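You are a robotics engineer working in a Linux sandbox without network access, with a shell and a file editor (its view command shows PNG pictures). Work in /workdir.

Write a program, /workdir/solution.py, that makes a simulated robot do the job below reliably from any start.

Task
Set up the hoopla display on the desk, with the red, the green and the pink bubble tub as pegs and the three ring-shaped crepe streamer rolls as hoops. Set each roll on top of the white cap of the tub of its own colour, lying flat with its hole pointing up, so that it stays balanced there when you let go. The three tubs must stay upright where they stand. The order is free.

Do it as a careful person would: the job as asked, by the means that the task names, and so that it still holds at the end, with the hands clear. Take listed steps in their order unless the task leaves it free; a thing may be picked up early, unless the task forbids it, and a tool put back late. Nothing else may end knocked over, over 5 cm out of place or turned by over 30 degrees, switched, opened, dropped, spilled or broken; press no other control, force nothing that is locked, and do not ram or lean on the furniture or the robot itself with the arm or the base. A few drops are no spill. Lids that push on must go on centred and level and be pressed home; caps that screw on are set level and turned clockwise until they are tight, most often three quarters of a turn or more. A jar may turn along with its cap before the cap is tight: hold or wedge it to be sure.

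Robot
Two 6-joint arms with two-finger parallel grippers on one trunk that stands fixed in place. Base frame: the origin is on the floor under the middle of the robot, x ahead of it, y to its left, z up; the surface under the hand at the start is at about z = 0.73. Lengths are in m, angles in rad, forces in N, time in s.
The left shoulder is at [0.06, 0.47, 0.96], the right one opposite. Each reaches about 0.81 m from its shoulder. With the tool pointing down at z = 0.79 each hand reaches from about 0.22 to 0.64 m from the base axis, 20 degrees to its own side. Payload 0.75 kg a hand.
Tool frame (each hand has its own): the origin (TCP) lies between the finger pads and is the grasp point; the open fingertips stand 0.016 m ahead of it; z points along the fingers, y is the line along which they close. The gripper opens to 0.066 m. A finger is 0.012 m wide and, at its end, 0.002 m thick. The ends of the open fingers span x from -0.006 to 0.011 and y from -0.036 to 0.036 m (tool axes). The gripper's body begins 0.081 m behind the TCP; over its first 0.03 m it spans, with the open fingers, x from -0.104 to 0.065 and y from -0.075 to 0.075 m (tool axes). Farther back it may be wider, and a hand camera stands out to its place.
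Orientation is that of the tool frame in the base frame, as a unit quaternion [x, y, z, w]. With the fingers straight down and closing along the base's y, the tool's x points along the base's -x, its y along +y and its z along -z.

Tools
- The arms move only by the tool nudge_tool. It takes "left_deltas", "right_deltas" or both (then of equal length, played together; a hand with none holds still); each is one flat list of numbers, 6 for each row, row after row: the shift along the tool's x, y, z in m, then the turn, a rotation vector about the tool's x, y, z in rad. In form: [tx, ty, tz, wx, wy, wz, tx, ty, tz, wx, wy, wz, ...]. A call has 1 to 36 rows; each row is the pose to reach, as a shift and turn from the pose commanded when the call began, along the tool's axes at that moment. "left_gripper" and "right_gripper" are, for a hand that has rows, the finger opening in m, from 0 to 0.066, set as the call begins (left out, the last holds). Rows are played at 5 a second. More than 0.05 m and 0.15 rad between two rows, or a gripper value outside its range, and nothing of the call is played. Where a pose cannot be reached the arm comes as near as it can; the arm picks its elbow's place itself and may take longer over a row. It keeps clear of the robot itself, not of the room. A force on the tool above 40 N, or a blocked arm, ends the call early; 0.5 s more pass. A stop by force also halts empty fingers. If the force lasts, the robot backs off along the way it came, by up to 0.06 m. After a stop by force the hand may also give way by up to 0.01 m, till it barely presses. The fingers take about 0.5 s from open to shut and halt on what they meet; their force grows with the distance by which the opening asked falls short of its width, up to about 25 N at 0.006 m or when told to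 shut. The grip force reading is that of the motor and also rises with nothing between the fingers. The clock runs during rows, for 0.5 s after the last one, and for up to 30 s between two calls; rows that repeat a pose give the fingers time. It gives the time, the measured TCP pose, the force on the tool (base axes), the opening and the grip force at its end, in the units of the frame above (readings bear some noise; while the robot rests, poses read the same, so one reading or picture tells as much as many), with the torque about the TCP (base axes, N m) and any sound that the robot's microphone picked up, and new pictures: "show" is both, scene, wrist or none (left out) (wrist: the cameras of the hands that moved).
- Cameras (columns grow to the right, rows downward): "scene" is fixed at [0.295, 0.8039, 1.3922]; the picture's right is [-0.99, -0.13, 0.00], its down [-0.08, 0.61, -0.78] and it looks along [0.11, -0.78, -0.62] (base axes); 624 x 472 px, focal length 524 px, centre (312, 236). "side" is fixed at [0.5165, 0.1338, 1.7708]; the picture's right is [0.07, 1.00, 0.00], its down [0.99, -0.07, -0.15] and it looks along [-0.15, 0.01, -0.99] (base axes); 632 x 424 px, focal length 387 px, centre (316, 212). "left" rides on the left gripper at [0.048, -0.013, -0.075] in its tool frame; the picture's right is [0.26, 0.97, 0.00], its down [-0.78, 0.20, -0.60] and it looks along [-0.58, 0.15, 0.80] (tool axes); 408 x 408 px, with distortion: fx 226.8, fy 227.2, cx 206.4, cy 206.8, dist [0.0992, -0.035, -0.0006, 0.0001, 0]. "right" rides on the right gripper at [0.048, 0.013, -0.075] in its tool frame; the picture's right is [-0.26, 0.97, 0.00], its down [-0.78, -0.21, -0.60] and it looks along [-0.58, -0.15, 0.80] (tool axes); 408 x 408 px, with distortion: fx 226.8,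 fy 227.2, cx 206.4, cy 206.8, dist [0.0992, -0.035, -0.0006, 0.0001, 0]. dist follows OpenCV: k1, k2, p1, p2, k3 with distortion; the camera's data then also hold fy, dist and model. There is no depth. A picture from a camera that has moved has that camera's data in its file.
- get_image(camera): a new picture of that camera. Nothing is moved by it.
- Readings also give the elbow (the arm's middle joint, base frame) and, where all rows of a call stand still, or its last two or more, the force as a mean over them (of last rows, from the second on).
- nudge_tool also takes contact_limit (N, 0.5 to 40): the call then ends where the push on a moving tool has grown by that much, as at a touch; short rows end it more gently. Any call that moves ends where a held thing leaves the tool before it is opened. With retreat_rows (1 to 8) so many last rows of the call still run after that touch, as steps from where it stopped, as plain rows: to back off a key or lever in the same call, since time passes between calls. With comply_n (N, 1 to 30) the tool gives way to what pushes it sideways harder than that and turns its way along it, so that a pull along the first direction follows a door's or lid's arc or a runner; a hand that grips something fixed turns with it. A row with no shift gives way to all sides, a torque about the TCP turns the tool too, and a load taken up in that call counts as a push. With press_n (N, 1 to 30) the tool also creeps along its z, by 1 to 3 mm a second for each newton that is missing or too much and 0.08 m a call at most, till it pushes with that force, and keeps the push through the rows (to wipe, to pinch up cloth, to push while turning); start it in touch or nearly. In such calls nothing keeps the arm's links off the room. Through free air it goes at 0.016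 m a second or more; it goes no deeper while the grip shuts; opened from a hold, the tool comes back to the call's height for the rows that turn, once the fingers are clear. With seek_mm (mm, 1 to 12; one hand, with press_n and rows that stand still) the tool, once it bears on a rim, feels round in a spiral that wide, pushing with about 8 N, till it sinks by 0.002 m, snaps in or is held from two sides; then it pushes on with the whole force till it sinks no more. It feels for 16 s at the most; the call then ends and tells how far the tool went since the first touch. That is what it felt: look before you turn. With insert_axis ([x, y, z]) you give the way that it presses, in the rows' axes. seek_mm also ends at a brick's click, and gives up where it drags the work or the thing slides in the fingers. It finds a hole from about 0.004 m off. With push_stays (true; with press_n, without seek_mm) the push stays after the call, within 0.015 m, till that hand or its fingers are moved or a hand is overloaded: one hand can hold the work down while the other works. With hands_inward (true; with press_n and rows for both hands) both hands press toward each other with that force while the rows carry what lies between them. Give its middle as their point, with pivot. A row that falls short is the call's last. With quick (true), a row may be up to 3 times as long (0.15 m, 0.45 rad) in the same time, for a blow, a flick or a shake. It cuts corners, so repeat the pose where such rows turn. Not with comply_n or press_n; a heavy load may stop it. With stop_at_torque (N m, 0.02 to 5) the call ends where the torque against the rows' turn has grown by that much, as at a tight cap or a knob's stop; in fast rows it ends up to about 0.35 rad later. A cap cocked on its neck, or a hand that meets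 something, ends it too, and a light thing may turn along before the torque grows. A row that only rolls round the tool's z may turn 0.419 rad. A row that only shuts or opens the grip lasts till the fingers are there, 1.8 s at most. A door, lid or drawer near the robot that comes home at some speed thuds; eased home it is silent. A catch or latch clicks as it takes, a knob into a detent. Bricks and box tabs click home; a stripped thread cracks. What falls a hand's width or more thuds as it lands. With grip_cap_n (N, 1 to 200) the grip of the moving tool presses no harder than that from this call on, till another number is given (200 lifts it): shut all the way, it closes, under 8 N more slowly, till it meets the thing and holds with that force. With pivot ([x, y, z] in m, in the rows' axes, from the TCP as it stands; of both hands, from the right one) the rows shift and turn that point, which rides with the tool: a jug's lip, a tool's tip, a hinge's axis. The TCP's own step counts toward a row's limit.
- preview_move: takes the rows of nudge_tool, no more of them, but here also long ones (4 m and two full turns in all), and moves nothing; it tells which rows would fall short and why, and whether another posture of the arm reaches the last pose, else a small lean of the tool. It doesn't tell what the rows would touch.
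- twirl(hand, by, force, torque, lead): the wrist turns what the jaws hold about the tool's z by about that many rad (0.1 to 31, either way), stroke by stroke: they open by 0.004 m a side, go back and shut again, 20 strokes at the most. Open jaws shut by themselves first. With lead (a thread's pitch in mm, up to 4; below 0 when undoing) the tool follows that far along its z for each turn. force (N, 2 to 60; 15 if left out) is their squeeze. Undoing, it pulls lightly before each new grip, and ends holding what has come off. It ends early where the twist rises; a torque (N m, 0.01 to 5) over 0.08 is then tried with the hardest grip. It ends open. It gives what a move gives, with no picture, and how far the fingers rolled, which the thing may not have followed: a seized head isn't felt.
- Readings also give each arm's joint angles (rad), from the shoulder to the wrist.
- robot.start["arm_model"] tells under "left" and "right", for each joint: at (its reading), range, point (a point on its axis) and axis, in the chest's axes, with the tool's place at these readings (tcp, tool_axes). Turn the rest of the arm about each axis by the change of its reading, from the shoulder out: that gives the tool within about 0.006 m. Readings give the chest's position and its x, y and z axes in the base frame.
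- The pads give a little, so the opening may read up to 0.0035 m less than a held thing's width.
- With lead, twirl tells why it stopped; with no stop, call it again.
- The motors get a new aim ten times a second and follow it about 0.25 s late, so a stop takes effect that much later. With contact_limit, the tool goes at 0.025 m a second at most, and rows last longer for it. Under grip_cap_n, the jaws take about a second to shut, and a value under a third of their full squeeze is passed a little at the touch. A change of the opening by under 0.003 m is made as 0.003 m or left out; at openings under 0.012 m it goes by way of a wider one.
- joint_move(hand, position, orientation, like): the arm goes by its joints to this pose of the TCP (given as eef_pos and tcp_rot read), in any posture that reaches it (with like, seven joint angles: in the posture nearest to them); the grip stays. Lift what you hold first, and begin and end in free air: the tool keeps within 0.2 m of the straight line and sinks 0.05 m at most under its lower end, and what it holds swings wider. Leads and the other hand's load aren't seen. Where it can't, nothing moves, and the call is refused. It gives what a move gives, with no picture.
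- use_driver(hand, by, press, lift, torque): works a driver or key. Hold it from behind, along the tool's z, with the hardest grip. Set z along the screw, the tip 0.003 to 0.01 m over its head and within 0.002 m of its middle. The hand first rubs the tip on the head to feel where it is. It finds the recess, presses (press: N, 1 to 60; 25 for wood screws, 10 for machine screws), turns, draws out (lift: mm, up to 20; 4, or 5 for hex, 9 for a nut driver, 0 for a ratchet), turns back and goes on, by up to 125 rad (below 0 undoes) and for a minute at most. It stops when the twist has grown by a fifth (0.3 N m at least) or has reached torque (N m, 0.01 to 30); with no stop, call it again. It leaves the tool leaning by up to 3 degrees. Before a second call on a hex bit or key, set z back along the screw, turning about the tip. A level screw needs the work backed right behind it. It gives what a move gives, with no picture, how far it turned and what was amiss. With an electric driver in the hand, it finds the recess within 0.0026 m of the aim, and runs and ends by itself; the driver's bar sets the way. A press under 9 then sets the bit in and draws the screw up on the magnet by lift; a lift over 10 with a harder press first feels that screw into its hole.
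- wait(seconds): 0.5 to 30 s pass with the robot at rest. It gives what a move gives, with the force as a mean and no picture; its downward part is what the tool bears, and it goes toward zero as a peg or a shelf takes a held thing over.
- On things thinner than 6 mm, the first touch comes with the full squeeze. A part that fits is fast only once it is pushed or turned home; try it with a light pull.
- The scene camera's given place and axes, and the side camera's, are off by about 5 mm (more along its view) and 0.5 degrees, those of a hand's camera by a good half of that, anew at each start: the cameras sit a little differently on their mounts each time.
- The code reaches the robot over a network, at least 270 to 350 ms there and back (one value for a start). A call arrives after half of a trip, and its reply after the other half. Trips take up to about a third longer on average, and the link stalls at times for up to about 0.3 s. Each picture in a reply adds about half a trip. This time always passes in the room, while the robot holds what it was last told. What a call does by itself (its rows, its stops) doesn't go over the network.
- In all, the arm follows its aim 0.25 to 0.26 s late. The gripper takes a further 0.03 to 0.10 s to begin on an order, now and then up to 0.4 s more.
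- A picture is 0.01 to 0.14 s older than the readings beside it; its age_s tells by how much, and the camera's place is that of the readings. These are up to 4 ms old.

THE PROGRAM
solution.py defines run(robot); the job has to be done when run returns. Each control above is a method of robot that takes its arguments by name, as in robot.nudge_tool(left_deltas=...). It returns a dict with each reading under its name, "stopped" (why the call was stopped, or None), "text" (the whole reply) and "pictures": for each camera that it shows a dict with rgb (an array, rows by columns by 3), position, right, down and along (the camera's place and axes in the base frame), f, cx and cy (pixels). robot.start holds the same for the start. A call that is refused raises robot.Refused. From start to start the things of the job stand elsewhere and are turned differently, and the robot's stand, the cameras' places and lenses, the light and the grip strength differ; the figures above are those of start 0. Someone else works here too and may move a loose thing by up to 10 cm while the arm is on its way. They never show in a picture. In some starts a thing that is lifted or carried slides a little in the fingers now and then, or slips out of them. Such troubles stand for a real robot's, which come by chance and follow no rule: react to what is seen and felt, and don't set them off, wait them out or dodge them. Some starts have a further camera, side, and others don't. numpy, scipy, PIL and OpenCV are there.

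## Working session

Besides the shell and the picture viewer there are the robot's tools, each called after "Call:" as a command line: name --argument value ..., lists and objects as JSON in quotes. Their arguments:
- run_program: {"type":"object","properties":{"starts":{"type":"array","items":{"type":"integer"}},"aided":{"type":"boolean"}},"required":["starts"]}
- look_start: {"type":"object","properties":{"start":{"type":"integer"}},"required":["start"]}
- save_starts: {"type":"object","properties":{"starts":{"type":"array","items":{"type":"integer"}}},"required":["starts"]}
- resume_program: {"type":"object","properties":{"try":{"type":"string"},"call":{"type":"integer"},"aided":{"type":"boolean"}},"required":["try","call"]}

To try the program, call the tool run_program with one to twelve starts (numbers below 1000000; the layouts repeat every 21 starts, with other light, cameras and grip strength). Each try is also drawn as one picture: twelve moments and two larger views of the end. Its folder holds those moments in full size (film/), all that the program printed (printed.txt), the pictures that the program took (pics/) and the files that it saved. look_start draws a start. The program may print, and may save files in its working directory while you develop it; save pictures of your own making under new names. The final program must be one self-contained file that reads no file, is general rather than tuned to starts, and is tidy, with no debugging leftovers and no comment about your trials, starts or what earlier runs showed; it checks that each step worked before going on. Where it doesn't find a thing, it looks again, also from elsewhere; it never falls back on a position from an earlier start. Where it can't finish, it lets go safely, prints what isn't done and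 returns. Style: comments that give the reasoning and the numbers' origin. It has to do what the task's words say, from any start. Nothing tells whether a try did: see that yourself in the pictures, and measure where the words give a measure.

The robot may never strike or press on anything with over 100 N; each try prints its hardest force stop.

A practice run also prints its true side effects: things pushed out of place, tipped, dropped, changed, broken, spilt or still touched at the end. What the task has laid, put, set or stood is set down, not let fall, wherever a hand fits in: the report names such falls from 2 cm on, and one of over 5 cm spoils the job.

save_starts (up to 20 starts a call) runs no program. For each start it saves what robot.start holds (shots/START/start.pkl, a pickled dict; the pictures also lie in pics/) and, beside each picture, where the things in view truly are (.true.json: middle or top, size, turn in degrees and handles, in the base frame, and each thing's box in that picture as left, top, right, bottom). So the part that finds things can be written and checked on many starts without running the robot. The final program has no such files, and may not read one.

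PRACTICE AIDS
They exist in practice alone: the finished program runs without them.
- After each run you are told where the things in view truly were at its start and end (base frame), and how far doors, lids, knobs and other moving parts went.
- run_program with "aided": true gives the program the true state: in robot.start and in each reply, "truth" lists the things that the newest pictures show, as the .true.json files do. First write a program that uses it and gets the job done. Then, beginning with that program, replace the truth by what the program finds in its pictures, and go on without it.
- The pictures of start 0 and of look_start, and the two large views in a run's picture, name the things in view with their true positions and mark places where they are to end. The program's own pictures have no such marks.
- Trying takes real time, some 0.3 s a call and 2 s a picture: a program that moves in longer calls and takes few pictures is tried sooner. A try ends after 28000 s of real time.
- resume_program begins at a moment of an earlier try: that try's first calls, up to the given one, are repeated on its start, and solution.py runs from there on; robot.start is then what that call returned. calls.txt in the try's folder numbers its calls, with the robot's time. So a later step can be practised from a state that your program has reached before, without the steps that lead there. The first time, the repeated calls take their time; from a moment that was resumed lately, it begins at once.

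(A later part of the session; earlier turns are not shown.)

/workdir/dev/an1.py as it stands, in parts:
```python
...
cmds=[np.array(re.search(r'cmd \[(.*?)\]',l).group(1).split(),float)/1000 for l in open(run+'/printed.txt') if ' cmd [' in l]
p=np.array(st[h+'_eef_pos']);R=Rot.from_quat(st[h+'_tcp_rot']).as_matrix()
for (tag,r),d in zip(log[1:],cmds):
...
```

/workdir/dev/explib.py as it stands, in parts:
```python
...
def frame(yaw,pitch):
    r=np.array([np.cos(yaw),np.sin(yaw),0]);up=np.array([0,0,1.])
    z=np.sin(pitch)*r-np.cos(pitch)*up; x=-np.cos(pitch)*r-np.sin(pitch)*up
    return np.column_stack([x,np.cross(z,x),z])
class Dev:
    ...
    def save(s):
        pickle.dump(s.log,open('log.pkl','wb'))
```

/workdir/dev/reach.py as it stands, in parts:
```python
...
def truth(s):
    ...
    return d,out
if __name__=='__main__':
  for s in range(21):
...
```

View /workdir/m.png

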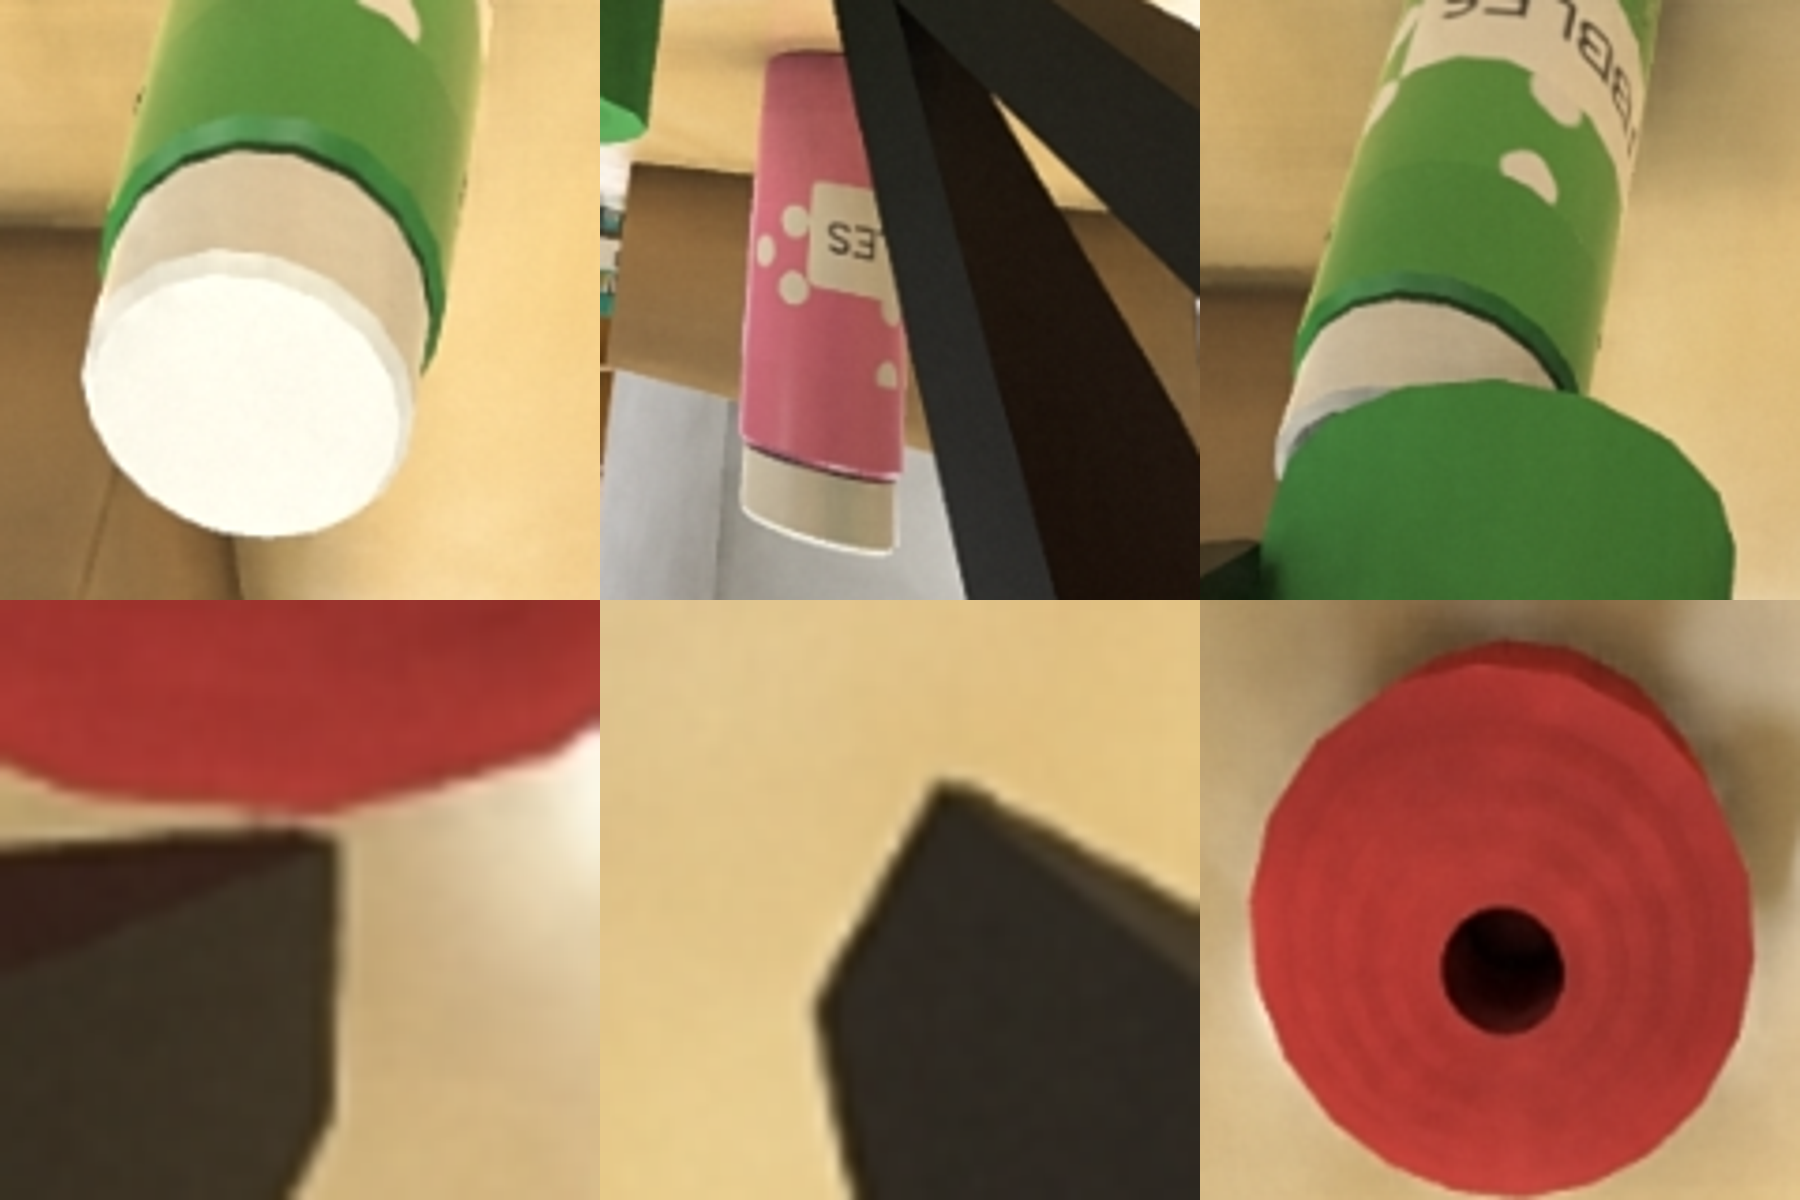

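```bash
mkdir -p /workdir/src; cd /workdir; cat > src/a_vision.py <<'E'
import cv2
import numpy as np
from scipy.spatial.transform import Rotation

DESK_Z = 0.73
ROLL_R, ROLL_H, HOLE_R = 0.0285, 0.044, 0.007
TUB_R, CAP_R, BODY_H, TUB_H = 0.017, 0.016, 0.089, 0.105
COLOURS = ("red", "green", "pink")
UP = np.array([0.0, 0.0, 1.0])


def turn(rotvec):
    return Rotation.from_rotvec(rotvec).as_matrix()


def rotvec(matrix):
    return Rotation.from_matrix(matrix).as_rotvec()


def norm(v):
    return float(np.linalg.norm(v))


class Thing:
    """A roll or a tub: a round body with its foot (middle of the underside) and its axes."""

    def __init__(self, kind, colour, foot, axes=None):
        self.kind, self.colour = kind, colour
        self.foot = np.array(foot, float)
        self.axes = np.eye(3) if axes is None else axes
        self.radius, self.height = (ROLL_R, ROLL_H) if kind == "roll" else (TUB_R, TUB_H)

    def at(self, foot, axes=None):
        return Thing(self.kind, self.colour, foot, self.axes if axes is None else axes)

    def local(self, points):
        return (points - self.foot) @ self.axes

    def world(self, points):
        return self.foot + points @ self.axes.T

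    @property
    def middle(self):
        return self.foot + self.axes[:, 2] * self.height / 2

    def covers(self, eye, points, margin):
        """Which sight lines from the eye through the points pass through this body, and
        which of them do so before they reach their point."""
        start, way = self.local(eye), self.local(points) - self.local(eye)
        a = (way[:, :2] ** 2).sum(1) + 1e-12
        b = way[:, :2] @ start[:2] / a
        root = b * b - (start[:2] @ start[:2] - (self.radius + margin) ** 2) / a
        half = np.sqrt(np.maximum(root, 0))
        faces = (np.array([[-margin], [self.height + margin]]) - start[2]) / (way[:, 2] + 1e-12)
        enter = np.maximum(-b - half, faces.min(0))
        hit = (root > 0) & (enter < np.minimum(-b + half, faces.max(0))) & (enter > 0)
        return hit, hit & (enter < 1)


class View:
    """One picture with its camera and its colour classes."""

    def __init__(self, picture):
        self.position = np.array(picture["position"], float)
        self.axes = turn(rotvec(np.column_stack([picture[k] for k in ("right", "down", "along")])))
        self.focal = np.array([picture["f"], picture.get("fy", picture["f"])])
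        self.centre = np.array([picture["cx"], picture["cy"]]) - 0.5
        self.dist = np.array(picture.get("dist", np.zeros(5)), float)
        self.rgb = np.asarray(picture["rgb"], np.float32)[:, :, :3] / 255
        smooth = cv2.GaussianBlur(self.rgb, (0, 0), 0.7)
        hue, sat, val = np.moveaxis(cv2.cvtColor(smooth, cv2.COLOR_RGB2HSV), 2, 0)
        hue = (hue + 90) % 360 - 90
        vivid = (sat > 0.2) & (sat * val > 0.075)
        warm = vivid & (hue > -45) & (hue < 20)
        masks = {"green": vivid & (hue > 66) & (hue < 155),
                 "red": warm & (sat > 0.54) & (hue > -6),
                 "pink": warm & (hue < 16) & ((sat < 0.6) | (hue < -4)) & (val > 0.27),
                 "white": (sat < 0.27) & (val > 0.55)}
        masks["dark"] = (val < 0.4) & ~(masks["green"] | masks["red"] | masks["pink"])
        self.masks = {k: m.astype(np.float32) for k, m in masks.items()}

    def project(self, points):
        """Pixels of base-frame points; NaN behind the camera or far outside its field."""
        local = (points - self.position) @ self.axes
        depth = np.where(local[..., 2] > 0.01, local[..., 2], np.nan)
        x, y = local[..., 0] / depth, local[..., 1] / depth
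        r2 = np.where(x * x + y * y < 2.2, x * x + y * y, np.nan)
        k1, k2, p1, p2, k3 = self.dist
        radial = 1 + r2 * (k1 + r2 * (k2 + r2 * k3))
        return np.stack([x * radial + 2 * p1 * x * y + p2 * (r2 + 2 * x * x),
                         y * radial + 2 * p2 * x * y + p1 * (r2 + 2 * y * y)], -1) * self.focal + self.centre

    def read(self, layer, pixels):
        """A mask or the colours at these pixels; NaN outside the picture."""
        image = self.rgb if layer == "rgb" else self.masks[layer]
        pixels = np.nan_to_num(pixels, nan=-9.0).astype(np.float32)
        return cv2.remap(image, pixels, None, cv2.INTER_LINEAR,
                         borderMode=cv2.BORDER_CONSTANT, borderValue=(np.nan,) * 3)


def ring(radius, angles, z):
    return np.stack(np.broadcast_arrays(radius * np.cos(angles), radius * np.sin(angles), z), -1)


def outline(eye, radius, low, high, count, slide=0.0):
    """Points on the silhouette of an upright cylinder, as its top arc, its two flanks and
    its bottom arc. eye is (..., 3) in the cylinder's frame. slide moves the points along the
    silhouette, anticlockwise as the eye sees it."""
    bearing = np.arctan2(eye[..., 1:2], eye[..., 0:1])
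    half = np.arccos(np.minimum(radius / (np.hypot(eye[..., 0:1], eye[..., 1:2]) + 1e-9), 1))
    t = (np.arange(count) + 0.5 + slide) / count
    near, far = bearing + half * (2 * t - 1), bearing + half + (2 * np.pi - 2 * half) * t
    top = ring(radius, np.where(eye[..., 2:] > high, far, 2 * bearing - near), high)
    bottom = ring(radius, np.where(eye[..., 2:] > low, near, 2 * bearing - far), low)
    flanks = np.concatenate([ring(radius, bearing + half + 0 * t, low + (high - low) * t),
                             ring(radius, bearing - half + 0 * t, high + (low - high) * t)], -2)
    return top, flanks, bottom


def match(view, thing, feet):
    """How well the picture shows the thing standing at each of these feet: near 1 if its
    inside has the right colours and its surroundings have not, 0 if hidden, below 0 if absent."""
    eye = (view.position - feet) @ thing.axes

    def sample(layer, points):
        pixels = view.project(feet[:, None] + np.concatenate(points, 1) @ thing.axes.T)
        return view.read(layer, pixels)

    def vote(good, points):
        return np.nan_to_num(np.minimum(2 * good + sample("dark", points), 2) - 1).mean(1)

    if thing.kind == "roll":
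        inside = (outline(eye, ROLL_R - 0.004, 0.003, ROLL_H - 0.003, 8)
                  + outline(eye, ROLL_R * 0.55, 0.010, ROLL_H - 0.012, 4))
        around = outline(eye, ROLL_R + 0.005, -0.004, ROLL_H + 0.004, 8)
        score = vote(sample(thing.colour, inside), inside)
    else:
        inside = (outline(eye, TUB_R - 0.005, 0.003, BODY_H - 0.025, 8)[1:]
                  + outline(eye, TUB_R * 0.25, 0.003, BODY_H - 0.025, 8)[1:2])
        around = outline(eye, TUB_R + 0.005, -0.004, BODY_H, 8)[1:]
        cap = outline(eye, CAP_R * 0.6, BODY_H + 0.008, TUB_H - 0.002, 4)
        body = np.maximum(sample(thing.colour, inside), 0.5 * sample("white", inside))
        score = 0.75 * vote(body, inside) + 0.25 * vote(sample("white", cap), cap)
    return score - np.nan_to_num(sample(thing.colour, around)).mean(1)


def search(view, thing, centre, span):
    """The foot within span of centre where the picture shows the thing best, and its match."""
    best, score = np.array(centre, float), -1.0
    for step, reach in ((0.006, span), (0.0015, (0.006, 0.006))):
        x, y = np.meshgrid(*(np.arange(-s, s + step / 2, step) for s in reach))
        feet = best + np.column_stack([x.ravel(), y.ravel(), np.zeros(x.size)])
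        probes = feet[:, None] + thing.axes[:, 2] * thing.height * np.array([[0.1], [0.4], [0.7]])
        feet = feet[(view.read(thing.colour, view.project(probes)) > 0).any(1)]
        if len(feet):
            scores = match(view, thing, feet)
            best, score = feet[scores.argmax()], float(scores.max())
    return best, score


def contour(thing, eye, slide=0.0):
    """The edges of the thing's coloured part that the eye sees, in the thing's frame."""
    eye = thing.local(eye)
    if thing.kind == "roll":
        return np.concatenate(outline(eye, ROLL_R, 0, ROLL_H, 24, slide))
    _, flanks, bottom = outline(eye, TUB_R, 0, BODY_H - 0.003, 20, slide)
    collar = outline(eye, CAP_R, BODY_H, np.inf, 20, -slide)[2]
    return np.concatenate([flanks, bottom, collar])


def edges(view, thing, others, reach):
    """Looks up to reach pixels across the thing's predicted outline for the place where its
    colour ends. Returns points of the outline (thing's frame), the pixels found, and normals."""
    points = contour(thing, view.position)
    pixels = view.project(thing.world(points))
    along = view.project(thing.world(contour(thing, view.position, 0.1))) - pixels
    normals = np.column_stack([-along[:, 1], along[:, 0]])
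    normals /= np.linalg.norm(normals, axis=1, keepdims=True) + 1e-12
    offsets = np.arange(-reach - 4, reach + 4.1, 0.5)
    lines = pixels[:, None] + offsets[:, None] * normals[:, None]
    colour, rgb = view.read(thing.colour, lines), view.read("rgb", lines)
    inner = np.lib.stride_tricks.sliding_window_view(colour, 5, axis=1).mean(2)
    step = np.nan_to_num(inner[:, 2:-10] - inner[:, 10:-2], nan=-1)
    index = (step - 0.15 * np.abs(offsets[8:-8]) / reach).argmax(1)
    rows = np.arange(len(points))
    window = rows[:, None], index[:, None] + np.arange(17)
    rgb, dark = rgb[window], view.read("dark", lines)[window]
    inside, outside = rgb[:, 2:5].mean(1), rgb[:, 12:15].mean(1)
    contrast = ((outside - inside) ** 2).sum(1)
    blend = ((rgb[:, 4:13] - inside[:, None]) * (outside - inside)[:, None]).sum(2) / (contrast[:, None] + 1e-9)
    found = offsets[index + 8] + 0.5 * (4.5 - np.clip(blend, 0, 1).sum(1))
    good = (step[rows, index] > 0.7) & (contrast > 0.01) & (dark[:, 12:].mean(1) < 0.5) & np.isfinite(found)
    for other in others:
        hit, hidden = other.covers(view.position, thing.world(points), 0.003)
        alike = (other.colour == "green") == (thing.colour == "green")
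        good &= ~(hit if alike else hidden)
    return points[good], (pixels + found[:, None] * normals)[good], normals[good]


def solve(residuals, x, mean, spread, scale):
    """Robust Gauss-Newton: pixel residuals of about scale, with a Gaussian prior on x."""
    for _ in range(3):
        r = np.nan_to_num(residuals(x))
        jac = np.nan_to_num(np.column_stack([(residuals(x + 1e-5 * e) - r) / 1e-5 for e in np.eye(len(x))]))
        weight = 1 / (1 + (r / scale) ** 2) / 1.5 ** 2
        info = jac.T @ (jac * weight[:, None]) + np.diag(spread ** -2.0)
        x = x - np.linalg.solve(info, jac.T @ (weight * r) + (x - mean) / spread ** 2)
    return x, np.sqrt(np.diag(np.linalg.inv(info)))
E
cat > dev/t_detect.py <<'E'
import sys,time;sys.path[:0]=['/workdir/dev','/workdir/src']
from reach import truth
from a_vision import *
np.set_printoptions(precision=1,suppress=True)
for s in range(21):
    d,o=truth(s);t0=time.time()
    for cam in('scene','side'):
        v=View(d['pictures'][cam]);line=f'{s:2d} {cam:5s}'
        for k in('roll','tub'):
            for c in COLOURS:
                f,sc=search(v,Thing(k,c,[0,0,0]),[.5,0,DESK_Z],(.3,.6))
                e=(f[:2]-o[k,c])*1000
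                line+=f' | {sc:5.2f} {e[0]:4.0f} {e[1]:4.0f}'
        print(line)
print(time.time()-t0)
E
python3 dev/t_detect.py
```

```text
 0 scene |  0.98    9   -9 |  0.99    9   -7 |  0.96   12  -17 |  0.30   12   -4 |  0.52   15  -10 |  0.54   12  -13
 0 side  |  0.94   -6   -0 |  0.81    0    2 |  0.88   -3    1 |  0.09   72 -157 |  0.24   -7   -1 |  0.32 -221  272
 1 scene |  1.00   10    9 |  0.98   15   21 |  1.00   12   14 |  0.98   10   10 |  0.91    7   11 |  0.52    9   12
 1 side  |  1.00    3    5 |  0.90    3    5 |  0.99    3    5 |  0.65    4    5 |  0.67    4    8 |  0.42    1    2
 2 scene |  0.98   -6   -3 |  0.99   -5   -5 |  0.96   -3   -5 |  0.66   -7   -7 |  0.66   -8   -6 |  0.95   -5   -4
 2 side  |  0.95   -2    1 |  0.82    3    4 |  0.98   -3    1 |  0.68   -1    2 |  0.40   -1   -5 |  0.24  139  243
 3 scene |  1.00    8  -17 |  0.92    5  -16 |  0.99    4  -16 |  0.99   10  -16 |  0.83   17  -11 |  0.52   17  -15
 3 side  |  0.85   -1   -5 |  0.95    2    0 |  0.97    4   -2 |  0.10    7  139 |  0.38    2  -10 |  0.56    2   -1
 4 scene |  1.00   -2   -2 |  1.00   -5   -0 |  1.00   -6   -2 |  0.93   -3    3 |  0.67   -3   -6 |  0.75   -5  -10
 4 side  |  1.00   -4   -3 |  0.74   -5    3 |  0.93   -6   -4 |  0.33  114   54 |  0.09 -114   -3 |  0.39  -10   -9
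 5 scene |  1.00    1   -0 |  0.91    1   -1 |  1.00    0    3 |  0.76    1    4 |  1.00    1    4 |  0.89   -3    3
 5 side  |  1.00   -2   -6 |  0.68   -2  -11 |  0.53    2   -9 |  0.34    1   -8 |  0.96   -5   -5 |  0.69   -3   -5
 6 scene |  0.99    8   -6 |  0.92    7  -14 |  0.93   11  -21 |  0.83    7  -16 |  0.93    6   -8 |  0.77    9  -20
 6 side  |  1.00   -8   12 |  0.80   -5   10 |  0.93   -4   14 |  0.39  124  257 |  0.43   -3   13 |  0.57   -6   14
 7 scene |  1.00   -2   10 |  1.00   -2   11 |  0.97   -3   11 |  0.68   -0    5 |  0.99    0   13 |  1.00    0    6
 7 side  |  0.99   -2   -3 |  0.83   -4   -1 |  0.82   -3    0 |  0.83   -0   -4 |  0.27    3  -14 |  0.35    2   -6
 8 scene |  1.00   -5    4 |  0.94   -5    5 |  0.96   -6    5 |  0.54  -12    6 |  0.94   -4    4 |  1.00   -3    4
 8 side  |  0.99   -4   -2 |  0.90   -4    0 |  0.83   -1   -2 |  0.24   -6    5 |  0.74   -2   -2 |  0.20 -266   97
 9 scene |  0.98   -3   -7 |  1.00   -4   -7 |  0.99   -2   -7 |  0.94   -4   -3 |  0.87   -8   -0 |  0.56   -3   -9
 9 side  |  1.00   -0    2 |  0.88    2    2 |  0.84   -0    2 |  0.10   85   98 |  0.33 -215  109 |  0.14   -6   11
10 scene |  1.00   -0    7 |  1.00   -1    7 |  1.00   -0    7 |  0.59   -4   12 |  0.95    0   22 |  1.00    3   11
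10 side  |  0.93    1    2 |  0.98    0    4 |  0.95    1    3 |  0.35    2    4 |  0.23    2    1 |  0.10 -155   74
11 scene |  1.00    3   -2 |  0.38   -0   -6 |  1.00    4   -1 |  0.96    6   -4 |  0.83    5    3 |  0.93    3    5
11 side  |  0.96   -2    6 |  0.80    1    6 |  0.91   -2    5 |  0.69    0    5 |  0.11 -315  -69 |  0.22    0    4
12 scene |  1.00    6   10 |  0.34    1   16 |  1.00    5   11 |  0.73    2    6 |  0.80   12   12 |  0.75    7    8
12 side  |  1.00    3   -2 |  0.82    3   -2 |  0.93    2   -1 |  0.42  -40  164 |  0.30    0   -3 |  0.83   -0   -1
13 scene |  0.99   12  -10 |  1.00    2  -12 |  0.99    6  -12 |  0.94    5   -8 |  0.68    1  -12 |  0.57   -1  -14
13 side  |  0.98    4   -1 |  0.92    4   -2 |  0.96    4   -2 |  0.19    5   -5 |  0.70    4   -1 |  0.95    3   -0
14 scene |  1.00    9   -5 |  0.97   11   -6 |  0.99   12   -6 |  0.67   10   -7 |  0.87    8   -6 |  0.58   12   -8
14 side  |  1.00    9  -11 |  0.62   12  -15 |  0.70   12   -6 |  0.49  118  -89 |  0.69    8   -6 |  0.73    9  -13
15 scene |  1.00    5   -6 |  1.00    5   -3 |  1.00    6   -2 |  0.98    7   -4 |  0.84    7   -2 |  0.76    3   -2
15 side  |  0.94    5   -5 |  0.81    5   -5 |  0.87    5   -6 |  0.71    7   -5 |  0.38    4   -2 |  0.29    6   -8
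16 scene |  1.00    3    3 |  1.00    6    4 |  1.00    5    3 |  0.56   10    4 |  0.93    6    6 |  1.00    9    6
16 side  |  1.00   -6   -9 |  0.91   -2   -7 |  1.00   -1   -8 |  0.44  138  -41 |  0.59    3   -8 |  0.59 -150  342
17 scene |  0.96    6   -2 |  0.96    6   -2 |  0.83    4   -3 |  0.58   -0   -6 |  0.72    4   -7 |  1.00    1   -8
17 side  |  1.00    1   -1 |  0.99   -2    1 |  0.84   -2    3 |  0.09  229  -44 |  0.71    7   -4 |  0.90   -0    2
18 scene |  0.99   -7    5 |  1.00   -8    6 |  0.99   -7    2 |  0.96   -9   17 |  0.96   -7    6 |  0.87  -10    6
18 side  |  1.00    0    1 |  0.95    2    3 |  0.96    5    5 |  0.33   84   68 |  0.09 -169  -66 |  0.80    2    6
19 scene |  1.00    3   -8 |  1.00    3   -5 |  1.00    3   -5 |  0.97    4   -8 |  1.00    1   -6 |  0.71    0   -4
19 side  |  0.97   -4    6 |  0.90   -5    4 |  0.99   -5    6 |  0.25   -5    3 |  0.28   14    3 |  0.36   -4    5
20 scene |  1.00    5    5 |  1.00    8    7 |  1.00    6    3 |  0.72    8    3 |  0.94    8    8 |  0.72    6    1
20 side  |  1.00   -3    3 |  0.91   -2    6 |  0.72   -5    4 |  0.15  153   80 |  0.50 -154  -64 |  0.38 -155   25
0.11698508262634277
```

```bash
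cd /workdir; cat > dev/calib.py <<'E'
import sys,time,pickle;sys.path[:0]=['/workdir/dev','/workdir/src']
from reach import truth
import a_vision as V
from a_vision import *
from PIL import Image,ImageDraw
np.set_printoptions(precision=1,suppress=True,linewidth=200)
def things_of(r,o):
    out=[]
    for (k,c),xy in o.items():
        foot=np.r_[xy,DESK_Z]
        if 'truth' in r:
            ts=[t for t in r['truth'] if ('tub' in t['name'] and k=='tub') or ('crepe' in t['name'] and k=='roll')]
            if not ts: continue
            t=min(ts,key=lambda t:norm(np.array(t['centre'][:2])-xy))
            if norm(np.array(t['centre'][:2])-xy)>.09 or t['foot_top_z'][0]>.7305: continue
            foot=np.r_[t['centre'][:2],DESK_Z]
        out.append(Thing(k,c,foot))
    return out
def fitcam(v,tcp,things):
    p0,A0=v.position.copy(),v.axes.copy()
    def setx(x):
        R=turn(x[3:]);v.position=tcp+x[:3]+R@(p0-tcp);v.axes=R@A0
    x=np.zeros(6)
    for reach in(20,12,6,3,3):
        setx(x)
        E=[(t,)+edges(v,t,[u for u in things if u is not t],reach) for t in things]
        def res(x):
            setx(x);return np.concatenate([((v.project(t.world(p))-q)*n).sum(1) for t,p,q,n in E])
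        x,sd=solve(res,x,np.zeros(6),np.array([.01]*3+[.07]*3),reach/4)
    return x,sd,E,res(x),setx
def draw(v,E,S=2):
    im=Image.fromarray((v.rgb*255).astype(np.uint8));im=im.resize((im.width*S,im.height*S),Image.BICUBIC);D=ImageDraw.Draw(im)
    for t,p,q,n in E:
        for u in v.project(t.world(contour(t,v.position))):
            if np.isfinite(u).all():D.point(tuple((u+.5)*S),fill=(0,0,255))
        for u in q:D.ellipse(list((u+.5)*S-1)+list((u+.5)*S+1),fill=(255,255,0))
    return im
def samples():
    d,o=truth(0)
    for run in('003','004'):
        for i,(tag,r) in enumerate(pickle.load(open(f'/workdir/runs/{run}_start0/log.pkl','rb'))):
            if 'left' in r.get('pictures',{}) and r['left_opening']>.06 and i>0 and (run=='003' or i<9 or 26<i<35): yield f'{run}-{i}-{tag}','left',r,o
    for s in(1,4):
        d,o=truth(s)
        for i,(h,tag,q,r) in enumerate(pickle.load(open(f'/workdir/runs/005_start{s}/rec.pkl','rb'))[1]):
            if h in r.get('pictures',{}): yield f's{s}-{i}-{tag}',h,r,o
    for s in range(21):
        d,o=truth(s)
        for h in('left','right'): yield f'start{s}',h,d,o
if __name__=='__main__':
    names=['ROLL_R','ROLL_H','TUB_R','CAP_R','BODY_H']
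    for it in range(3):
        H=np.zeros((5,5));g=np.zeros(5);ims=[]
        for name,h,r,o in samples():
            v=View(r['pictures'][h]);tcp=np.array(r[h+'_eef_pos']);th=things_of(r,o)
            x,sd,E,res,setx=fitcam(v,tcp,th)
            if it==2:
                print(f'{name:16s}',h[0],tcp*1000,'d',x[:3]*1000,'w',np.degrees(x[3:]),'sd',sd[:3]*1000,np.degrees(sd[3:]),len(res),round(float(np.median(np.abs(res))),2) if len(res) else 0)
                if name[:3] in('003','004'):ims.append(draw(v,E))
            if len(res)<60 or np.median(np.abs(res))>.6 or name.startswith('start'): continue
            def full(y):
                setx(x+y[:6]);out=[]
                for t,p,q,n in E:
                    p=p.copy()
                    if t.kind=='roll': p[:,:2]*=1+y[6]/V.ROLL_R;p[:,2]*=1+y[7]/V.ROLL_H
                    else:
                        col=p[:,2]>V.BODY_H-1e-6
                        p[~col,:2]*=1+y[8]/V.TUB_R;p[col,:2]*=1+y[9]/V.CAP_R;p[col,2]+=y[10]
                    out.append(((v.project(t.world(p))-q)*n).sum(1))
                return np.concatenate(out)
            r0=full(np.zeros(11));Jm=np.column_stack([(full(1e-5*e)-r0)/1e-5 for e in np.eye(11)]);w=1/(1+(r0/.7)**2)
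            A=Jm.T@(Jm*w[:,None]);A[:6,:6]+=np.diag([1e4]*3+[200]*3);b=Jm.T@(w*r0)
            H+=A[6:,6:]-A[6:,:6]@np.linalg.solve(A[:6,:6],A[:6,6:]);g+=b[6:]-A[6:,:6]@np.linalg.solve(A[:6,:6],b[:6])
        dy=-np.linalg.solve(H,g)
        for n,dv in zip(names,dy): setattr(V,n,getattr(V,n)+dv)
        print({n:round(getattr(V,n)*1000,2) for n in names})
    im=Image.new('RGB',(816*2,816*2))
    for i,k in enumerate((0,10,17,21)): im.paste(ims[k],((i%2)*816,(i//2)*816))
    im.save('/workdir/m.png')
E
python3 dev/calib.py
```

```text
{'ROLL_R': np.float64(30.39), 'ROLL_H': np.float64(43.8), 'TUB_R': np.float64(17.13), 'CAP_R': np.float64(16.13), 'BODY_H': np.float64(90.76)}
{'ROLL_R': np.float64(31.46), 'ROLL_H': np.float64(43.78), 'TUB_R': np.float64(17.27), 'CAP_R': np.float64(16.14), 'BODY_H': np.float64(91.81)}
003-1-hover      l [398.1 244.7 920. ] d [ 0.7  2.4 -7.1] w [-1.7  1.6  1.3] sd [0.5 0.8 0.9] [0.3 0.2 0.1] 274 0.17
003-2-hover2     l [399.1 244.5 842. ] d [-8.3 -1.4 -6.8] w [-1.6  1.   4.2] sd [0.2 0.3 0.6] [0.2 0.1 0.1] 200 0.28
003-3-hover3     l [397.6 244.5 814.7] d [ 1.7  2.7 -6.5] w [-1.3  1.5  1.7] sd [0.2 0.3 0.5] [0.2 0.1 0.1] 152 0.14
003-18-small     l [395.7 244.4 812.1] d [ 1.6  2.7 -6.5] w [-1.3  1.5  1.8] sd [0.2 0.3 0.4] [0.2 0.1 0.1] 152 0.15
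003-33-small     l [397.8 244.  811.8] d [ 1.7  2.8 -6.4] w [-1.3  1.6  1.7] sd [0.2 0.3 0.5] [0.2 0.1 0.1] 142 0.13
003-36-g66       l [396.4 245.8 809.8] d [ 1.5  2.9 -6.4] w [-1.4  1.6  1.8] sd [0.2 0.3 0.4] [0.2 0.1 0.1] 140 0.13
003-37-p30hi     l [396.1 245.4 887. ] d [ 4.5  1.4 -7.6] w [-1.3  1.3  2. ] sd [0.5 0.7 0.9] [0.2 0.2 0.1] 223 0.15
003-38-p30       l [363.6 268.9 848.4] d [ 6.1  4.  -6.5] w [-1.3  1.5  1.8] sd [0.3 0.4 0.5] [0.2 0.1 0.1] 229 0.17
003-39-p30b      l [370.3 263.9 816.8] d [ 5.5  2.7 -6.3] w [-1.   1.3  1.9] sd [0.4 0.4 0.5] [0.2 0.1 0.1] 194 0.19
003-40-up        l [397.  244.8 951.4] d [ 3.5  2.7 -6.9] w [-1.5  1.6  1.3] sd [0.8 0.7 0.9] [0.2 0.2 0.1] 220 0.16
003-41-tub       l [ 658.   232.1 1004.5] d [-0.1 -0.9  0. ] w [-0.5  0.  -0.1] sd [10.  8. 10.] [2.6 4.  3.9] 1 0.02
003-42-tub2      l [701.8 218.9 882.2] d [ 7.1  2.2 -5.4] w [-1.1  1.9  0.1] sd [3.2 1.2 2.6] [0.8 2.4 4. ] 39 0.24
003-53-small     l [703.  215.4 882.4] d [ 6.6  2.5 -5.4] w [-1.2  1.5  0. ] sd [3.6 1.2 2.8] [0.9 2.8 4. ] 36 0.36
003-64-small     l [703.8 217.2 873. ] d [ 7.9  2.  -6.6] w [-0.7  3.3  0. ] sd [2.6 1.1 2.6] [0.7 2.1 4. ] 41 0.36
003-75-small     l [701.3 218.  866. ] d [ 7.8  2.5 -6.4] w [-1.3  2.5  0.1] sd [2.6 1.  2.4] [0.8 2.3 4. ] 40 0.32
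004-1-hi         l [382.1 117.1 959.2] d [ 5.1  2.7 -5.6] w [-1.   1.8  1.3] sd [0.7 0.6 0.7] [0.2 0.2 0.1] 202 0.24
004-2-hover      l [374.1 121.  869.6] d [ 7.1  3.4 -6.3] w [-0.9  1.5  1.7] sd [0.4 0.5 0.6] [0.2 0.2 0.1] 188 0.27
004-3-hover      l [373.4 121.2 822.7] d [ 7.4  2.7 -5.8] w [-0.8  1.6  1.8] sd [0.2 0.3 0.4] [0.2 0.2 0.1] 174 0.28
004-4-hover      l [374.1 124.6 799.5] d [ 7.   1.5 -5.6] w [-0.8  1.5  1.8] sd [0.2 0.3 0.4] [0.2 0.2 0.1] 158 0.24
004-5-hover      l [375.2 122.1 801.1] d [ 6.7  1.5 -5.5] w [-0.7  1.4  1.9] sd [0.2 0.3 0.4] [0.2 0.2 0.1] 152 0.27
004-6-down       l [372.2 121.2 762.5] d [ 9.7  4.1 -5. ] w [-0.7  2.2  2.7] sd [0.2 0.3 0.3] [0.3 0.2 0.1] 142 0.36
004-7-in1        l [386.1 109.2 757.9] d [ 8.9  3.5 -4.8] w [-0.4  2.5  2.6] sd [0.2 0.2 0.3] [0.4 0.2 0.2] 114 0.55
004-8-in2        l [399.1  98.9 760.4] d [ 7.5  2.1 -3.9] w [-0.   2.8  2.2] sd [0.3 0.2 0.2] [0.4 0.2 0.2] 95 0.44
004-27-hi        l [371.9 260.8 957.1] d [ 2.4  1.7 -7.7] w [-1.5  1.6  1.2] sd [0.7 1.2 1.2] [0.3 0.2 0.1] 219 0.13
004-28-hover     l [364.5 264.  884.8] d [ 3.   2.5 -7.6] w [-1.4  1.5  1.6] sd [0.4 0.6 0.9] [0.3 0.2 0.1] 224 0.12
004-29-hover     l [364.9 267.2 820.6] d [ 1.   9.3 -6.8] w [-1.5  1.4  1. ] sd [0.2 0.2 0.4] [0.2 0.1 0.1] 218 0.26
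004-30-hover     l [342.2 312.9 793.7] d [ 3.   2.6 -6.3] w [-1.   1.4  2.2] sd [0.2 0.2 0.4] [0.1 0.1 0.1] 220 0.29
004-31-hover     l [344.4 314.1 801.5] d [ 3.1  2.4 -6.5] w [-1.   1.3  2.1] sd [0.2 0.2 0.4] [0.1 0.1 0.1] 241 0.26
004-32-down      l [350.3 310.1 771. ] d [ 4.   3.2 -5.9] w [-0.9  1.3  2.2] sd [0.1 0.1 0.2] [0.1 0.1 0.1] 214 0.29
004-33-in1       l [359.7 307.5 757.1] d [ 3.5  3.4 -5.9] w [-0.9  1.3  2.3] sd [0.2 0.1 0.2] [0.2 0.1 0.1] 142 0.14
004-34-in2       l [375.6 296.7 760.6] d [ 3.8  3.3 -6.2] w [-1.   1.3  2.2] sd [0.2 0.1 0.2] [0.2 0.1 0.1] 102 0.14
s1-0-base        l [381.2 386.5 993.9] d [ 2.  -6.5 -5.7] w [ 0.9 -1.6  0.3] sd [7.6 6.2 3.9] [1.4 1.  2.8] 96 0.11
s1-6-base        l [493.  359.4 992. ] d [0. 0. 0.] w [0. 0. 0.] sd [10. 10. 10.] [4. 4. 4.] 0 0
s1-7-osc         l [487.3 348.  986.6] d [0. 0. 0.] w [0. 0. 0.] sd [10. 10. 10.] [4. 4. 4.] 0 0
s1-8-osc         l [502.5 368.6 986.6] d [0. 0. 0.] w [0. 0. 0.] sd [10. 10. 10.] [4. 4. 4.] 0 0
s1-9-osc         l [ 496.1  348.4 1005.3] d [0. 0. 0.] w [0. 0. 0.] sd [10. 10. 10.] [4. 4. 4.] 0 0
s1-10-osc        l [494.5 370.7 964.9] d [0. 0. 0.] w [0. 0. 0.] sd [10. 10. 10.] [4. 4. 4.] 0 0
s1-12-base       l [589.8 334.6 983.2] d [0. 0. 0.] w [0. 0. 0.] sd [10. 10. 10.] [4. 4. 4.] 0 0
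s1-18-base       l [658.7 319.3 980.4] d [0. 0. 0.] w [0. 0. 0.] sd [10. 10. 10.] [4. 4. 4.] 0 0
s1-24-base       l [726.9 300.9 979.5] d [0. 0. 0.] w [0. 0. 0.] sd [10. 10. 10.] [4. 4. 4.] 0 0
s1-25-osc        l [723.5 284.7 974.3] d [0. 0. 0.] w [0. 0. 0.] sd [10. 10. 10.] [4. 4. 4.] 0 0
s1-26-osc        l [730.8 316.5 970.4] d [0. 0. 0.] w [0. 0. 0.] sd [10. 10. 10.] [4. 4. 4.] 0 0
s1-27-osc        l [722.5 285.1 987.7] d [0. 0. 0.] w [0. 0. 0.] sd [10. 10. 10.] [4. 4. 4.] 0 0
s1-28-osc        l [731.6 316.8 944.9] d [0. 0. 0.] w [0. 0. 0.] sd [10. 10. 10.] [4. 4. 4.] 0 0
s1-31-base       r [ 379.6 -388.2  997.9] d [ 3.8  3.6 -6.8] w [ 2.8  4.2 -2. ] sd [8.5 6.5 6. ] [1.4 1.  2.2] 96 0.14
s1-37-base       r [ 491.  -362.3  990.3] d [ 2.1 -3.6 -9.6] w [ 3.3  3.2 -2.5] sd [8.3 6.4 2.7] [0.8 0.6 2. ] 75 0.12
s1-38-osc        r [ 485.9 -348.9  988.5] d [  1.9  -4.1 -10.1] w [ 3.3  3.2 -2.6] sd [8.2 6.6 2.6] [0.8 0.6 2. ] 73 0.15
s1-39-osc        r [ 502.  -368.7  984.3] d [  2.   -4.1 -10. ] w [ 3.3  3.1 -2.5] sd [8.5 6.6 2.7] [0.8 0.7 2. ] 65 0.12
s1-40-osc        r [ 494.1 -346.9 1011. ] d [ 1.5 -4.6 -9.5] w [ 3.5  3.2 -2.4] sd [8.2 6.5 2.6] [0.7 0.6 2.1] 74 0.16
s1-41-osc        r [ 492.8 -372.1  967.2] d [  1.8  -4.5 -10.7] w [ 3.4  3.1 -2.7] sd [8.7 7.1 3.2] [0.9 0.9 2. ] 62 0.16
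s1-43-base       r [ 590.4 -337.7  980.7] d [-0.2  0.1 -0. ] w [0.  0.1 0.1] sd [ 9.1  9.7 10. ] [3.8 3.4 3.1] 1 0.0
s1-49-base       r [ 658.9 -320.4  980.4] d [0. 0. 0.] w [0. 0. 0.] sd [10. 10. 10.] [4. 4. 4.] 0 0
s1-55-base       r [ 727.3 -301.9  980.2] d [0. 0. 0.] w [0. 0. 0.] sd [10. 10. 10.] [4. 4. 4.] 0 0
s1-56-osc        r [ 723.2 -283.6  967.2] d [0. 0. 0.] w [0. 0. 0.] sd [10. 10. 10.] [4. 4. 4.] 0 0
s1-57-osc        r [ 734.2 -316.3  965. ] d [0. 0. 0.] w [0. 0. 0.] sd [10. 10. 10.] [4. 4. 4.] 0 0
s1-58-osc        r [ 724.9 -285.3  995.8] d [0. 0. 0.] w [0. 0. 0.] sd [10. 10. 10.] [4. 4. 4.] 0 0
s1-59-osc        r [ 731.8 -314.7  946.1] d [0. 0. 0.] w [0. 0. 0.] sd [10. 10. 10.] [4. 4. 4.] 0 0
s4-0-base        l [379.8 389.1 996.6] d [-4.2  4.6  3.9] w [ 1.2 -0.4 -2.8] sd [4.5 5.5 2.6] [0.8 0.5 0.8] 79 0.35
s4-6-base        l [492.2 361.  991.1] d [-3.7 -2.5 -1.4] w [ 2.3 -0.2 -1.7] sd [8.1 7.1 8.1] [1.5 1.7 3.1] 38 0.09
s4-7-osc         l [487.3 349.8 988.2] d [-3.9 -2.4 -0.7] w [ 2.4 -0.3 -1.6] sd [8.1 7.  8.1] [1.4 1.8 3.2] 38 0.13
s4-8-osc         l [502.9 369.2 984.5] d [-4.1 -2.4 -1.3] w [ 2.3 -0.2 -1.8] sd [8.  7.2 8.6] [1.5 1.7 3. ] 37 0.12
s4-9-osc         l [ 495.5  347.9 1006.1] d [-1.2  0.9 -1.5] w [ 1.5  1.  -0.4] sd [9.  8.5 9.5] [1.9 2.5 3.6] 12 0.11
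s4-10-osc        l [494.2 371.3 966.2] d [-4.4 -2.4 -0. ] w [ 2.3 -0.3 -2. ] sd [7.9 6.6 4.8] [1.4 1.6 2.9] 51 0.11
s4-12-base       l [589.8 335.1 979.4] d [0. 0. 0.] w [0. 0. 0.] sd [10. 10. 10.] [4. 4. 4.] 0 0
s4-18-base       l [658.6 319.8 979.9] d [0. 0. 0.] w [0. 0. 0.] sd [10. 10. 10.] [4. 4. 4.] 0 0
s4-24-base       l [728.4 300.7 979. ] d [0. 0. 0.] w [0. 0. 0.] sd [10. 10. 10.] [4. 4. 4.] 0 0
s4-25-osc        l [724.4 283.2 974.2] d [0. 0. 0.] w [0. 0. 0.] sd [10. 10. 10.] [4. 4. 4.] 0 0
s4-26-osc        l [734.  314.6 964.1] d [0. 0. 0.] w [0. 0. 0.] sd [10. 10. 10.] [4. 4. 4.] 0 0
s4-27-osc        l [724.5 282.6 991.9] d [0. 0. 0.] w [0. 0. 0.] sd [10. 10. 10.] [4. 4. 4.] 0 0
s4-28-osc        l [732.7 316.4 943.9] d [0. 0. 0.] w [0. 0. 0.] sd [10. 10. 10.] [4. 4. 4.] 0 0
s4-31-base       r [ 381.6 -387.8  994.5] d [-0.4  0.1 -0.3] w [-0.1  0.4  0.2] sd [ 9.5 10.   9.7] [4.  2.5 3.6] 1 0.02
s4-37-base       r [ 492.9 -360.6  991.4] d [-0.4  2.7 -2.7] w [-4.5 -0.6  3.4] sd [2.4 2.2 2.3] [0.4 0.4 0.2] 121 0.14
s4-38-osc        r [ 488.3 -348.9  985.8] d [-0.5  4.1 -3.4] w [-4.6 -0.8  3.5] sd [2.4 2.1 2.1] [0.4 0.4 0.2] 123 0.15
s4-39-osc        r [ 502.6 -367.7  985.5] d [-0.3  3.  -2.2] w [-4.6 -0.5  3.3] sd [2.3 2.2 2.3] [0.5 0.4 0.2] 117 0.14
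s4-40-osc        r [ 495.4 -346.  1005.9] d [-0.9  2.9 -2.4] w [-4.6 -0.8  3.2] sd [2.6 2.3 2.4] [0.5 0.4 0.3] 110 0.16
s4-41-osc        r [ 495.6 -369.2  964.8] d [ 1.2  4.6 -3.6] w [-4.5 -0.5  3.7] sd [1.7 1.9 1.8] [0.5 0.4 0.2] 125 0.15
s4-43-base       r [ 591.5 -333.7  981.2] d [-1.9  1.1  0. ] w [-0.6 -0.9  1.1] sd [ 8.9  9.6 10. ] [3.7 3.3 3.1] 6 1.1
s4-49-base       r [ 658.9 -319.   981.3] d [0. 0. 0.] w [0. 0. 0.] sd [10. 10. 10.] [4. 4. 4.] 0 0
s4-55-base       r [ 728.3 -300.7  980.9] d [0. 0. 0.] w [0. 0. 0.] sd [10. 10. 10.] [4. 4. 4.] 0 0
s4-56-osc        r [ 723.4 -282.8  970.5] d [0. 0. 0.] w [0. 0. 0.] sd [10. 10. 10.] [4. 4. 4.] 0 0
s4-57-osc        r [ 732.8 -315.1  967.4] d [0. 0. 0.] w [0. 0. 0.] sd [10. 10. 10.] [4. 4. 4.] 0 0
s4-58-osc        r [ 725.2 -288.6  987.3] d [0. 0. 0.] w [0. 0. 0.] sd [10. 10. 10.] [4. 4. 4.] 0 0
s4-59-osc        r [ 733.2 -327.4  910.1] d [0. 0. 0.] w [0. 0. 0.] sd [10. 10. 10.] [4. 4. 4.] 0 0
start0           l [ 337.7  247.4 1083.4] d [ 1.8  1.1 -5.6] w [-1.1  1.9  0.5] sd [1.3 2.5 1.1] [0.4 0.2 0.1] 312 0.24
start0           r [346.7 -71.3 961.9] d [-3.1 12.  -1.2] w [-0.9 -2.2 -1.3] sd [3.1 2.7 1.8] [0.6 0.8 0.2] 186 0.31
start1           l [ 331.7  123.7 1022.8] d [ 0.  -5.1 -4.3] w [-0.5 -2.5  0.5] sd [1.3 1.1 0.8] [0.2 0.3 0.1] 309 0.31
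start1           r [ 371.  -193.4  983.5] d [ 0.7 -8.8 -5.7] w [ 1.6  4.2 -1.2] sd [1.3 1.4 1. ] [0.3 0.3 0.1] 263 0.22
start2           l [ 341.    96.8 1039.7] d [ 2.  -1.7 -0. ] w [ 1.1 -0.9  0.3] sd [1.8 1.9 2.2] [0.3 0.4 0.2] 202 0.17
start2           r [ 378.7 -331.7 1043.8] d [-0.9 -6.1 -3.3] w [-0.2  1.6  1.7] sd [2.5 3.  2. ] [0.5 0.5 0.2] 214 0.22
start3           l [ 339.9   99.2 1016.2] d [ 3.6  1.2 -5.4] w [-1.7  1.9 -2.4] sd [1.5 1.1 0.7] [0.2 0.3 0.1] 231 0.24
start3           r [ 421.9 -262.5  985.9] d [ 1.1 -3.8  3.8] w [1.2 2.9 0.1] sd [1.4 1.7 0.8] [0.4 0.3 0.1] 189 0.39
start4           l [ 318.7  155.1 1055.7] d [-3.4 -5.7  0.1] w [ 1.2 -1.  -2.2] sd [3.7 4.8 2. ] [0.8 0.7 0.2] 196 0.2
start4           r [ 369.4 -195.3 1016.3] d [ 3.3 -0.1 -1. ] w [-3.9 -2.2  2.7] sd [2.7 2.7 1.6] [0.4 0.5 0.3] 238 0.26
start5           l [ 356.7  218.9 1026.8] d [-0.6 -2.9 -6.8] w [ 0.8 -3.1  2.3] sd [2.5 3.1 3.6] [0.7 0.6 0.1] 121 0.15
start5           r [ 334.9 -114.8 1014.8] d [ 0.2 -1.7 -2.5] w [ 0.6 -0.3  0. ] sd [1.7 2.3 1.2] [0.4 0.3 0.2] 250 0.24
start6           l [ 373.2  655.9 1051.2] d [0. 0. 0.] w [0. 0. 0.] sd [10. 10. 10.] [4. 4. 4.] 0 0
start6           r [ 317.5 -272.9 1087.7] d [-6.9  5.2  2.5] w [ 2.3 -0.7  0.5] sd [2.8 3.  2. ] [0.4 0.5 0.2] 262 0.2
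start7           l [ 282.4   66.1 1064.6] d [ 5.4  4.7 -1.9] w [-0.8  3.3  2.6] sd [1.4 2.1 0.9] [0.3 0.2 0.1] 273 0.21
start7           r [ 327.5 -135.4 1002.8] d [ 1.2 -3.   0. ] w [-1.7 -1.3  2.2] sd [1.4 2.  1.3] [0.4 0.3 0.1] 278 0.32
start8           l [ 302.9  184.1 1076.1] d [ 3.1  2.  -2.1] w [ 1.4 -2.8  1.9] sd [1.5 1.8 1.1] [0.3 0.2 0.1] 297 0.11
start8           r [ 338.1 -104.  1015.8] d [ 3.7 -0.4 -5.5] w [-2.4 -2.3  1.7] sd [1.4 1.6 0.9] [0.4 0.3 0.1] 148 0.15
start9           l [436.8 277.4 983.9] d [ 0.8 -0.1  3. ] w [ 0.4  0.1 -0.8] sd [1.6 2.5 1.8] [0.6 0.4 0.3] 144 0.19
start9           r [ 326.7 -136.7  989.4] d [-2.8  0.8 -2. ] w [-0.3 -1.6  1.9] sd [2.  1.7 1.8] [0.3 0.5 0.2] 249 0.21
start10          l [348.   61.7 961.9] d [ 2.1 -1.3 -3.3] w [-0.9  1.6 -1.1] sd [1.6 1.9 1.1] [0.4 0.4 0.3] 139 0.14
start10          r [ 340.7 -321.4 1089.3] d [ 2.   3.3 -2. ] w [-0.6 -1.8  0.8] sd [1.9 1.6 1.3] [0.3 0.3 0.1] 297 0.26
start11          l [387.5 157.2 962. ] d [ 1.  -2.9  0.4] w [-3.6  1.3  4.3] sd [1.1 1.2 1.2] [0.3 0.3 0.1] 216 0.2
start11          r [ 333.7 -117.5  999.2] d [  5.4 -10.7  -3.4] w [-3.3 -0.3  2.2] sd [1.2 1.2 1.1] [0.3 0.3 0.1] 256 0.26
start12          l [354.    3.5 960.8] d [-0.2 -1.6 -1.6] w [-0.1 -2.2 -1.6] sd [3.7 2.  2.5] [0.4 1.  0.2] 161 0.16
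start12          r [ 476.5 -342.9  986.1] d [-5.6  0.5  5.2] w [ 3.   0.6 -5. ] sd [1.4 1.4 1. ] [0.3 0.3 0.2] 246 0.2
start13          l [408.8 564.4 968.3] d [0. 0. 0.] w [0. 0. 0.] sd [10. 10. 10.] [4. 4. 4.] 0 0
start13          r [ 301.7 -371.8 1073.6] d [ 1.4 -1.1 -2.7] w [ 2.2  3.4 -2.7] sd [1.9 2.1 1.2] [0.4 0.3 0.1] 340 0.28
start14          l [ 321.4  149.4 1021.3] d [ 3.3  4.5 -2.5] w [-0.3  2.6 -1.6] sd [1.7 1.8 1.1] [0.3 0.4 0.1] 333 0.31
start14          r [ 345.   -79.4 1036.2] d [ 2.5  0.7 -2. ] w [-1.8 -3.5  2.1] sd [1.4 1.3 1.1] [0.3 0.3 0.1] 361 0.23
start15          l [389.8 232.7 985.7] d [-4.1 -4.3  4.4] w [-2.5 -0.4  3.9] sd [1.5 2.1 0.8] [0.4 0.4 0.1] 207 0.18
start15          r [348.7 -56.8 960.7] d [1.  3.5 2.1] w [-2.3 -3.  -0.4] sd [2.4 2.3 0.8] [0.5 0.7 0.2] 186 0.35
start16          l [ 314.7  162.5 1066.2] d [ 3.7 -0.7 -0. ] w [ 1.1 -3.   1.8] sd [2.  1.4 1.1] [0.2 0.4 0.1] 196 0.23
start16          r [ 374.4 -186.2  998.4] d [ 4.4 -5.  -4.8] w [-1.9 -0.   0.7] sd [1.9 1.6 1.6] [0.4 0.4 0.2] 178 0.16
start17          l [ 378.8  645.2 1034. ] d [0. 0. 0.] w [0. 0. 0.] sd [10. 10. 10.] [4. 4. 4.] 0 0
start17          r [ 327.9 -259.5 1087. ] d [-5.5 -4.3  2. ] w [0.1 0.7 2.6] sd [2.8 3.2 1.3] [0.5 0.5 0.1] 230 0.32
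start18          l [348.7 230.1 993. ] d [-0.3  4.4 -0.9] w [1.9 0.1 1.1] sd [1.1 1.5 1.1] [0.3 0.3 0.2] 263 0.1
start18          r [ 283.7  -61.5 1072.6] d [-1.3 -1.2  1.1] w [-0.4  1.3  4.4] sd [2.4 2.7 1.9] [0.4 0.4 0.2] 248 0.2
start19          l [352.5  27.6 960.7] d [-2.6  1.   2.4] w [-0.9  2.1  2. ] sd [1.7 1.8 2. ] [0.4 0.5 0.2] 172 0.28
start19          r [ 444.5 -348.3 1034.9] d [-2.9 -7.2  2.6] w [-1.9 -1.8  2.8] sd [3.  3.5 2. ] [0.6 0.5 0.3] 194 0.31
start20          l [349.6  54.7 960.6] d [-0.   7.2  4.4] w [0.3 2.6 2.8] sd [1.2 1.  1.7] [0.2 0.4 0.2] 148 0.22
start20          r [ 454.3 -350.2 1021.8] d [-5.5 -3.6 -2.1] w [ 1.2 -0.8  2.9] sd [1.9 1.7 1. ] [0.3 0.4 0.1] 268 0.35
{'ROLL_R': np.float64(31.74), 'ROLL_H': np.float64(43.68), 'TUB_R': np.float64(17.31), 'CAP_R': np.float64(16.14), 'BODY_H': np.float64(92.13)}/workdir/src/a_vision.py:116: RuntimeWarning: invalid value encountered in add
  ring(radius, bearing - half + 0 * t, high + (low - high) * t)], -2)
```

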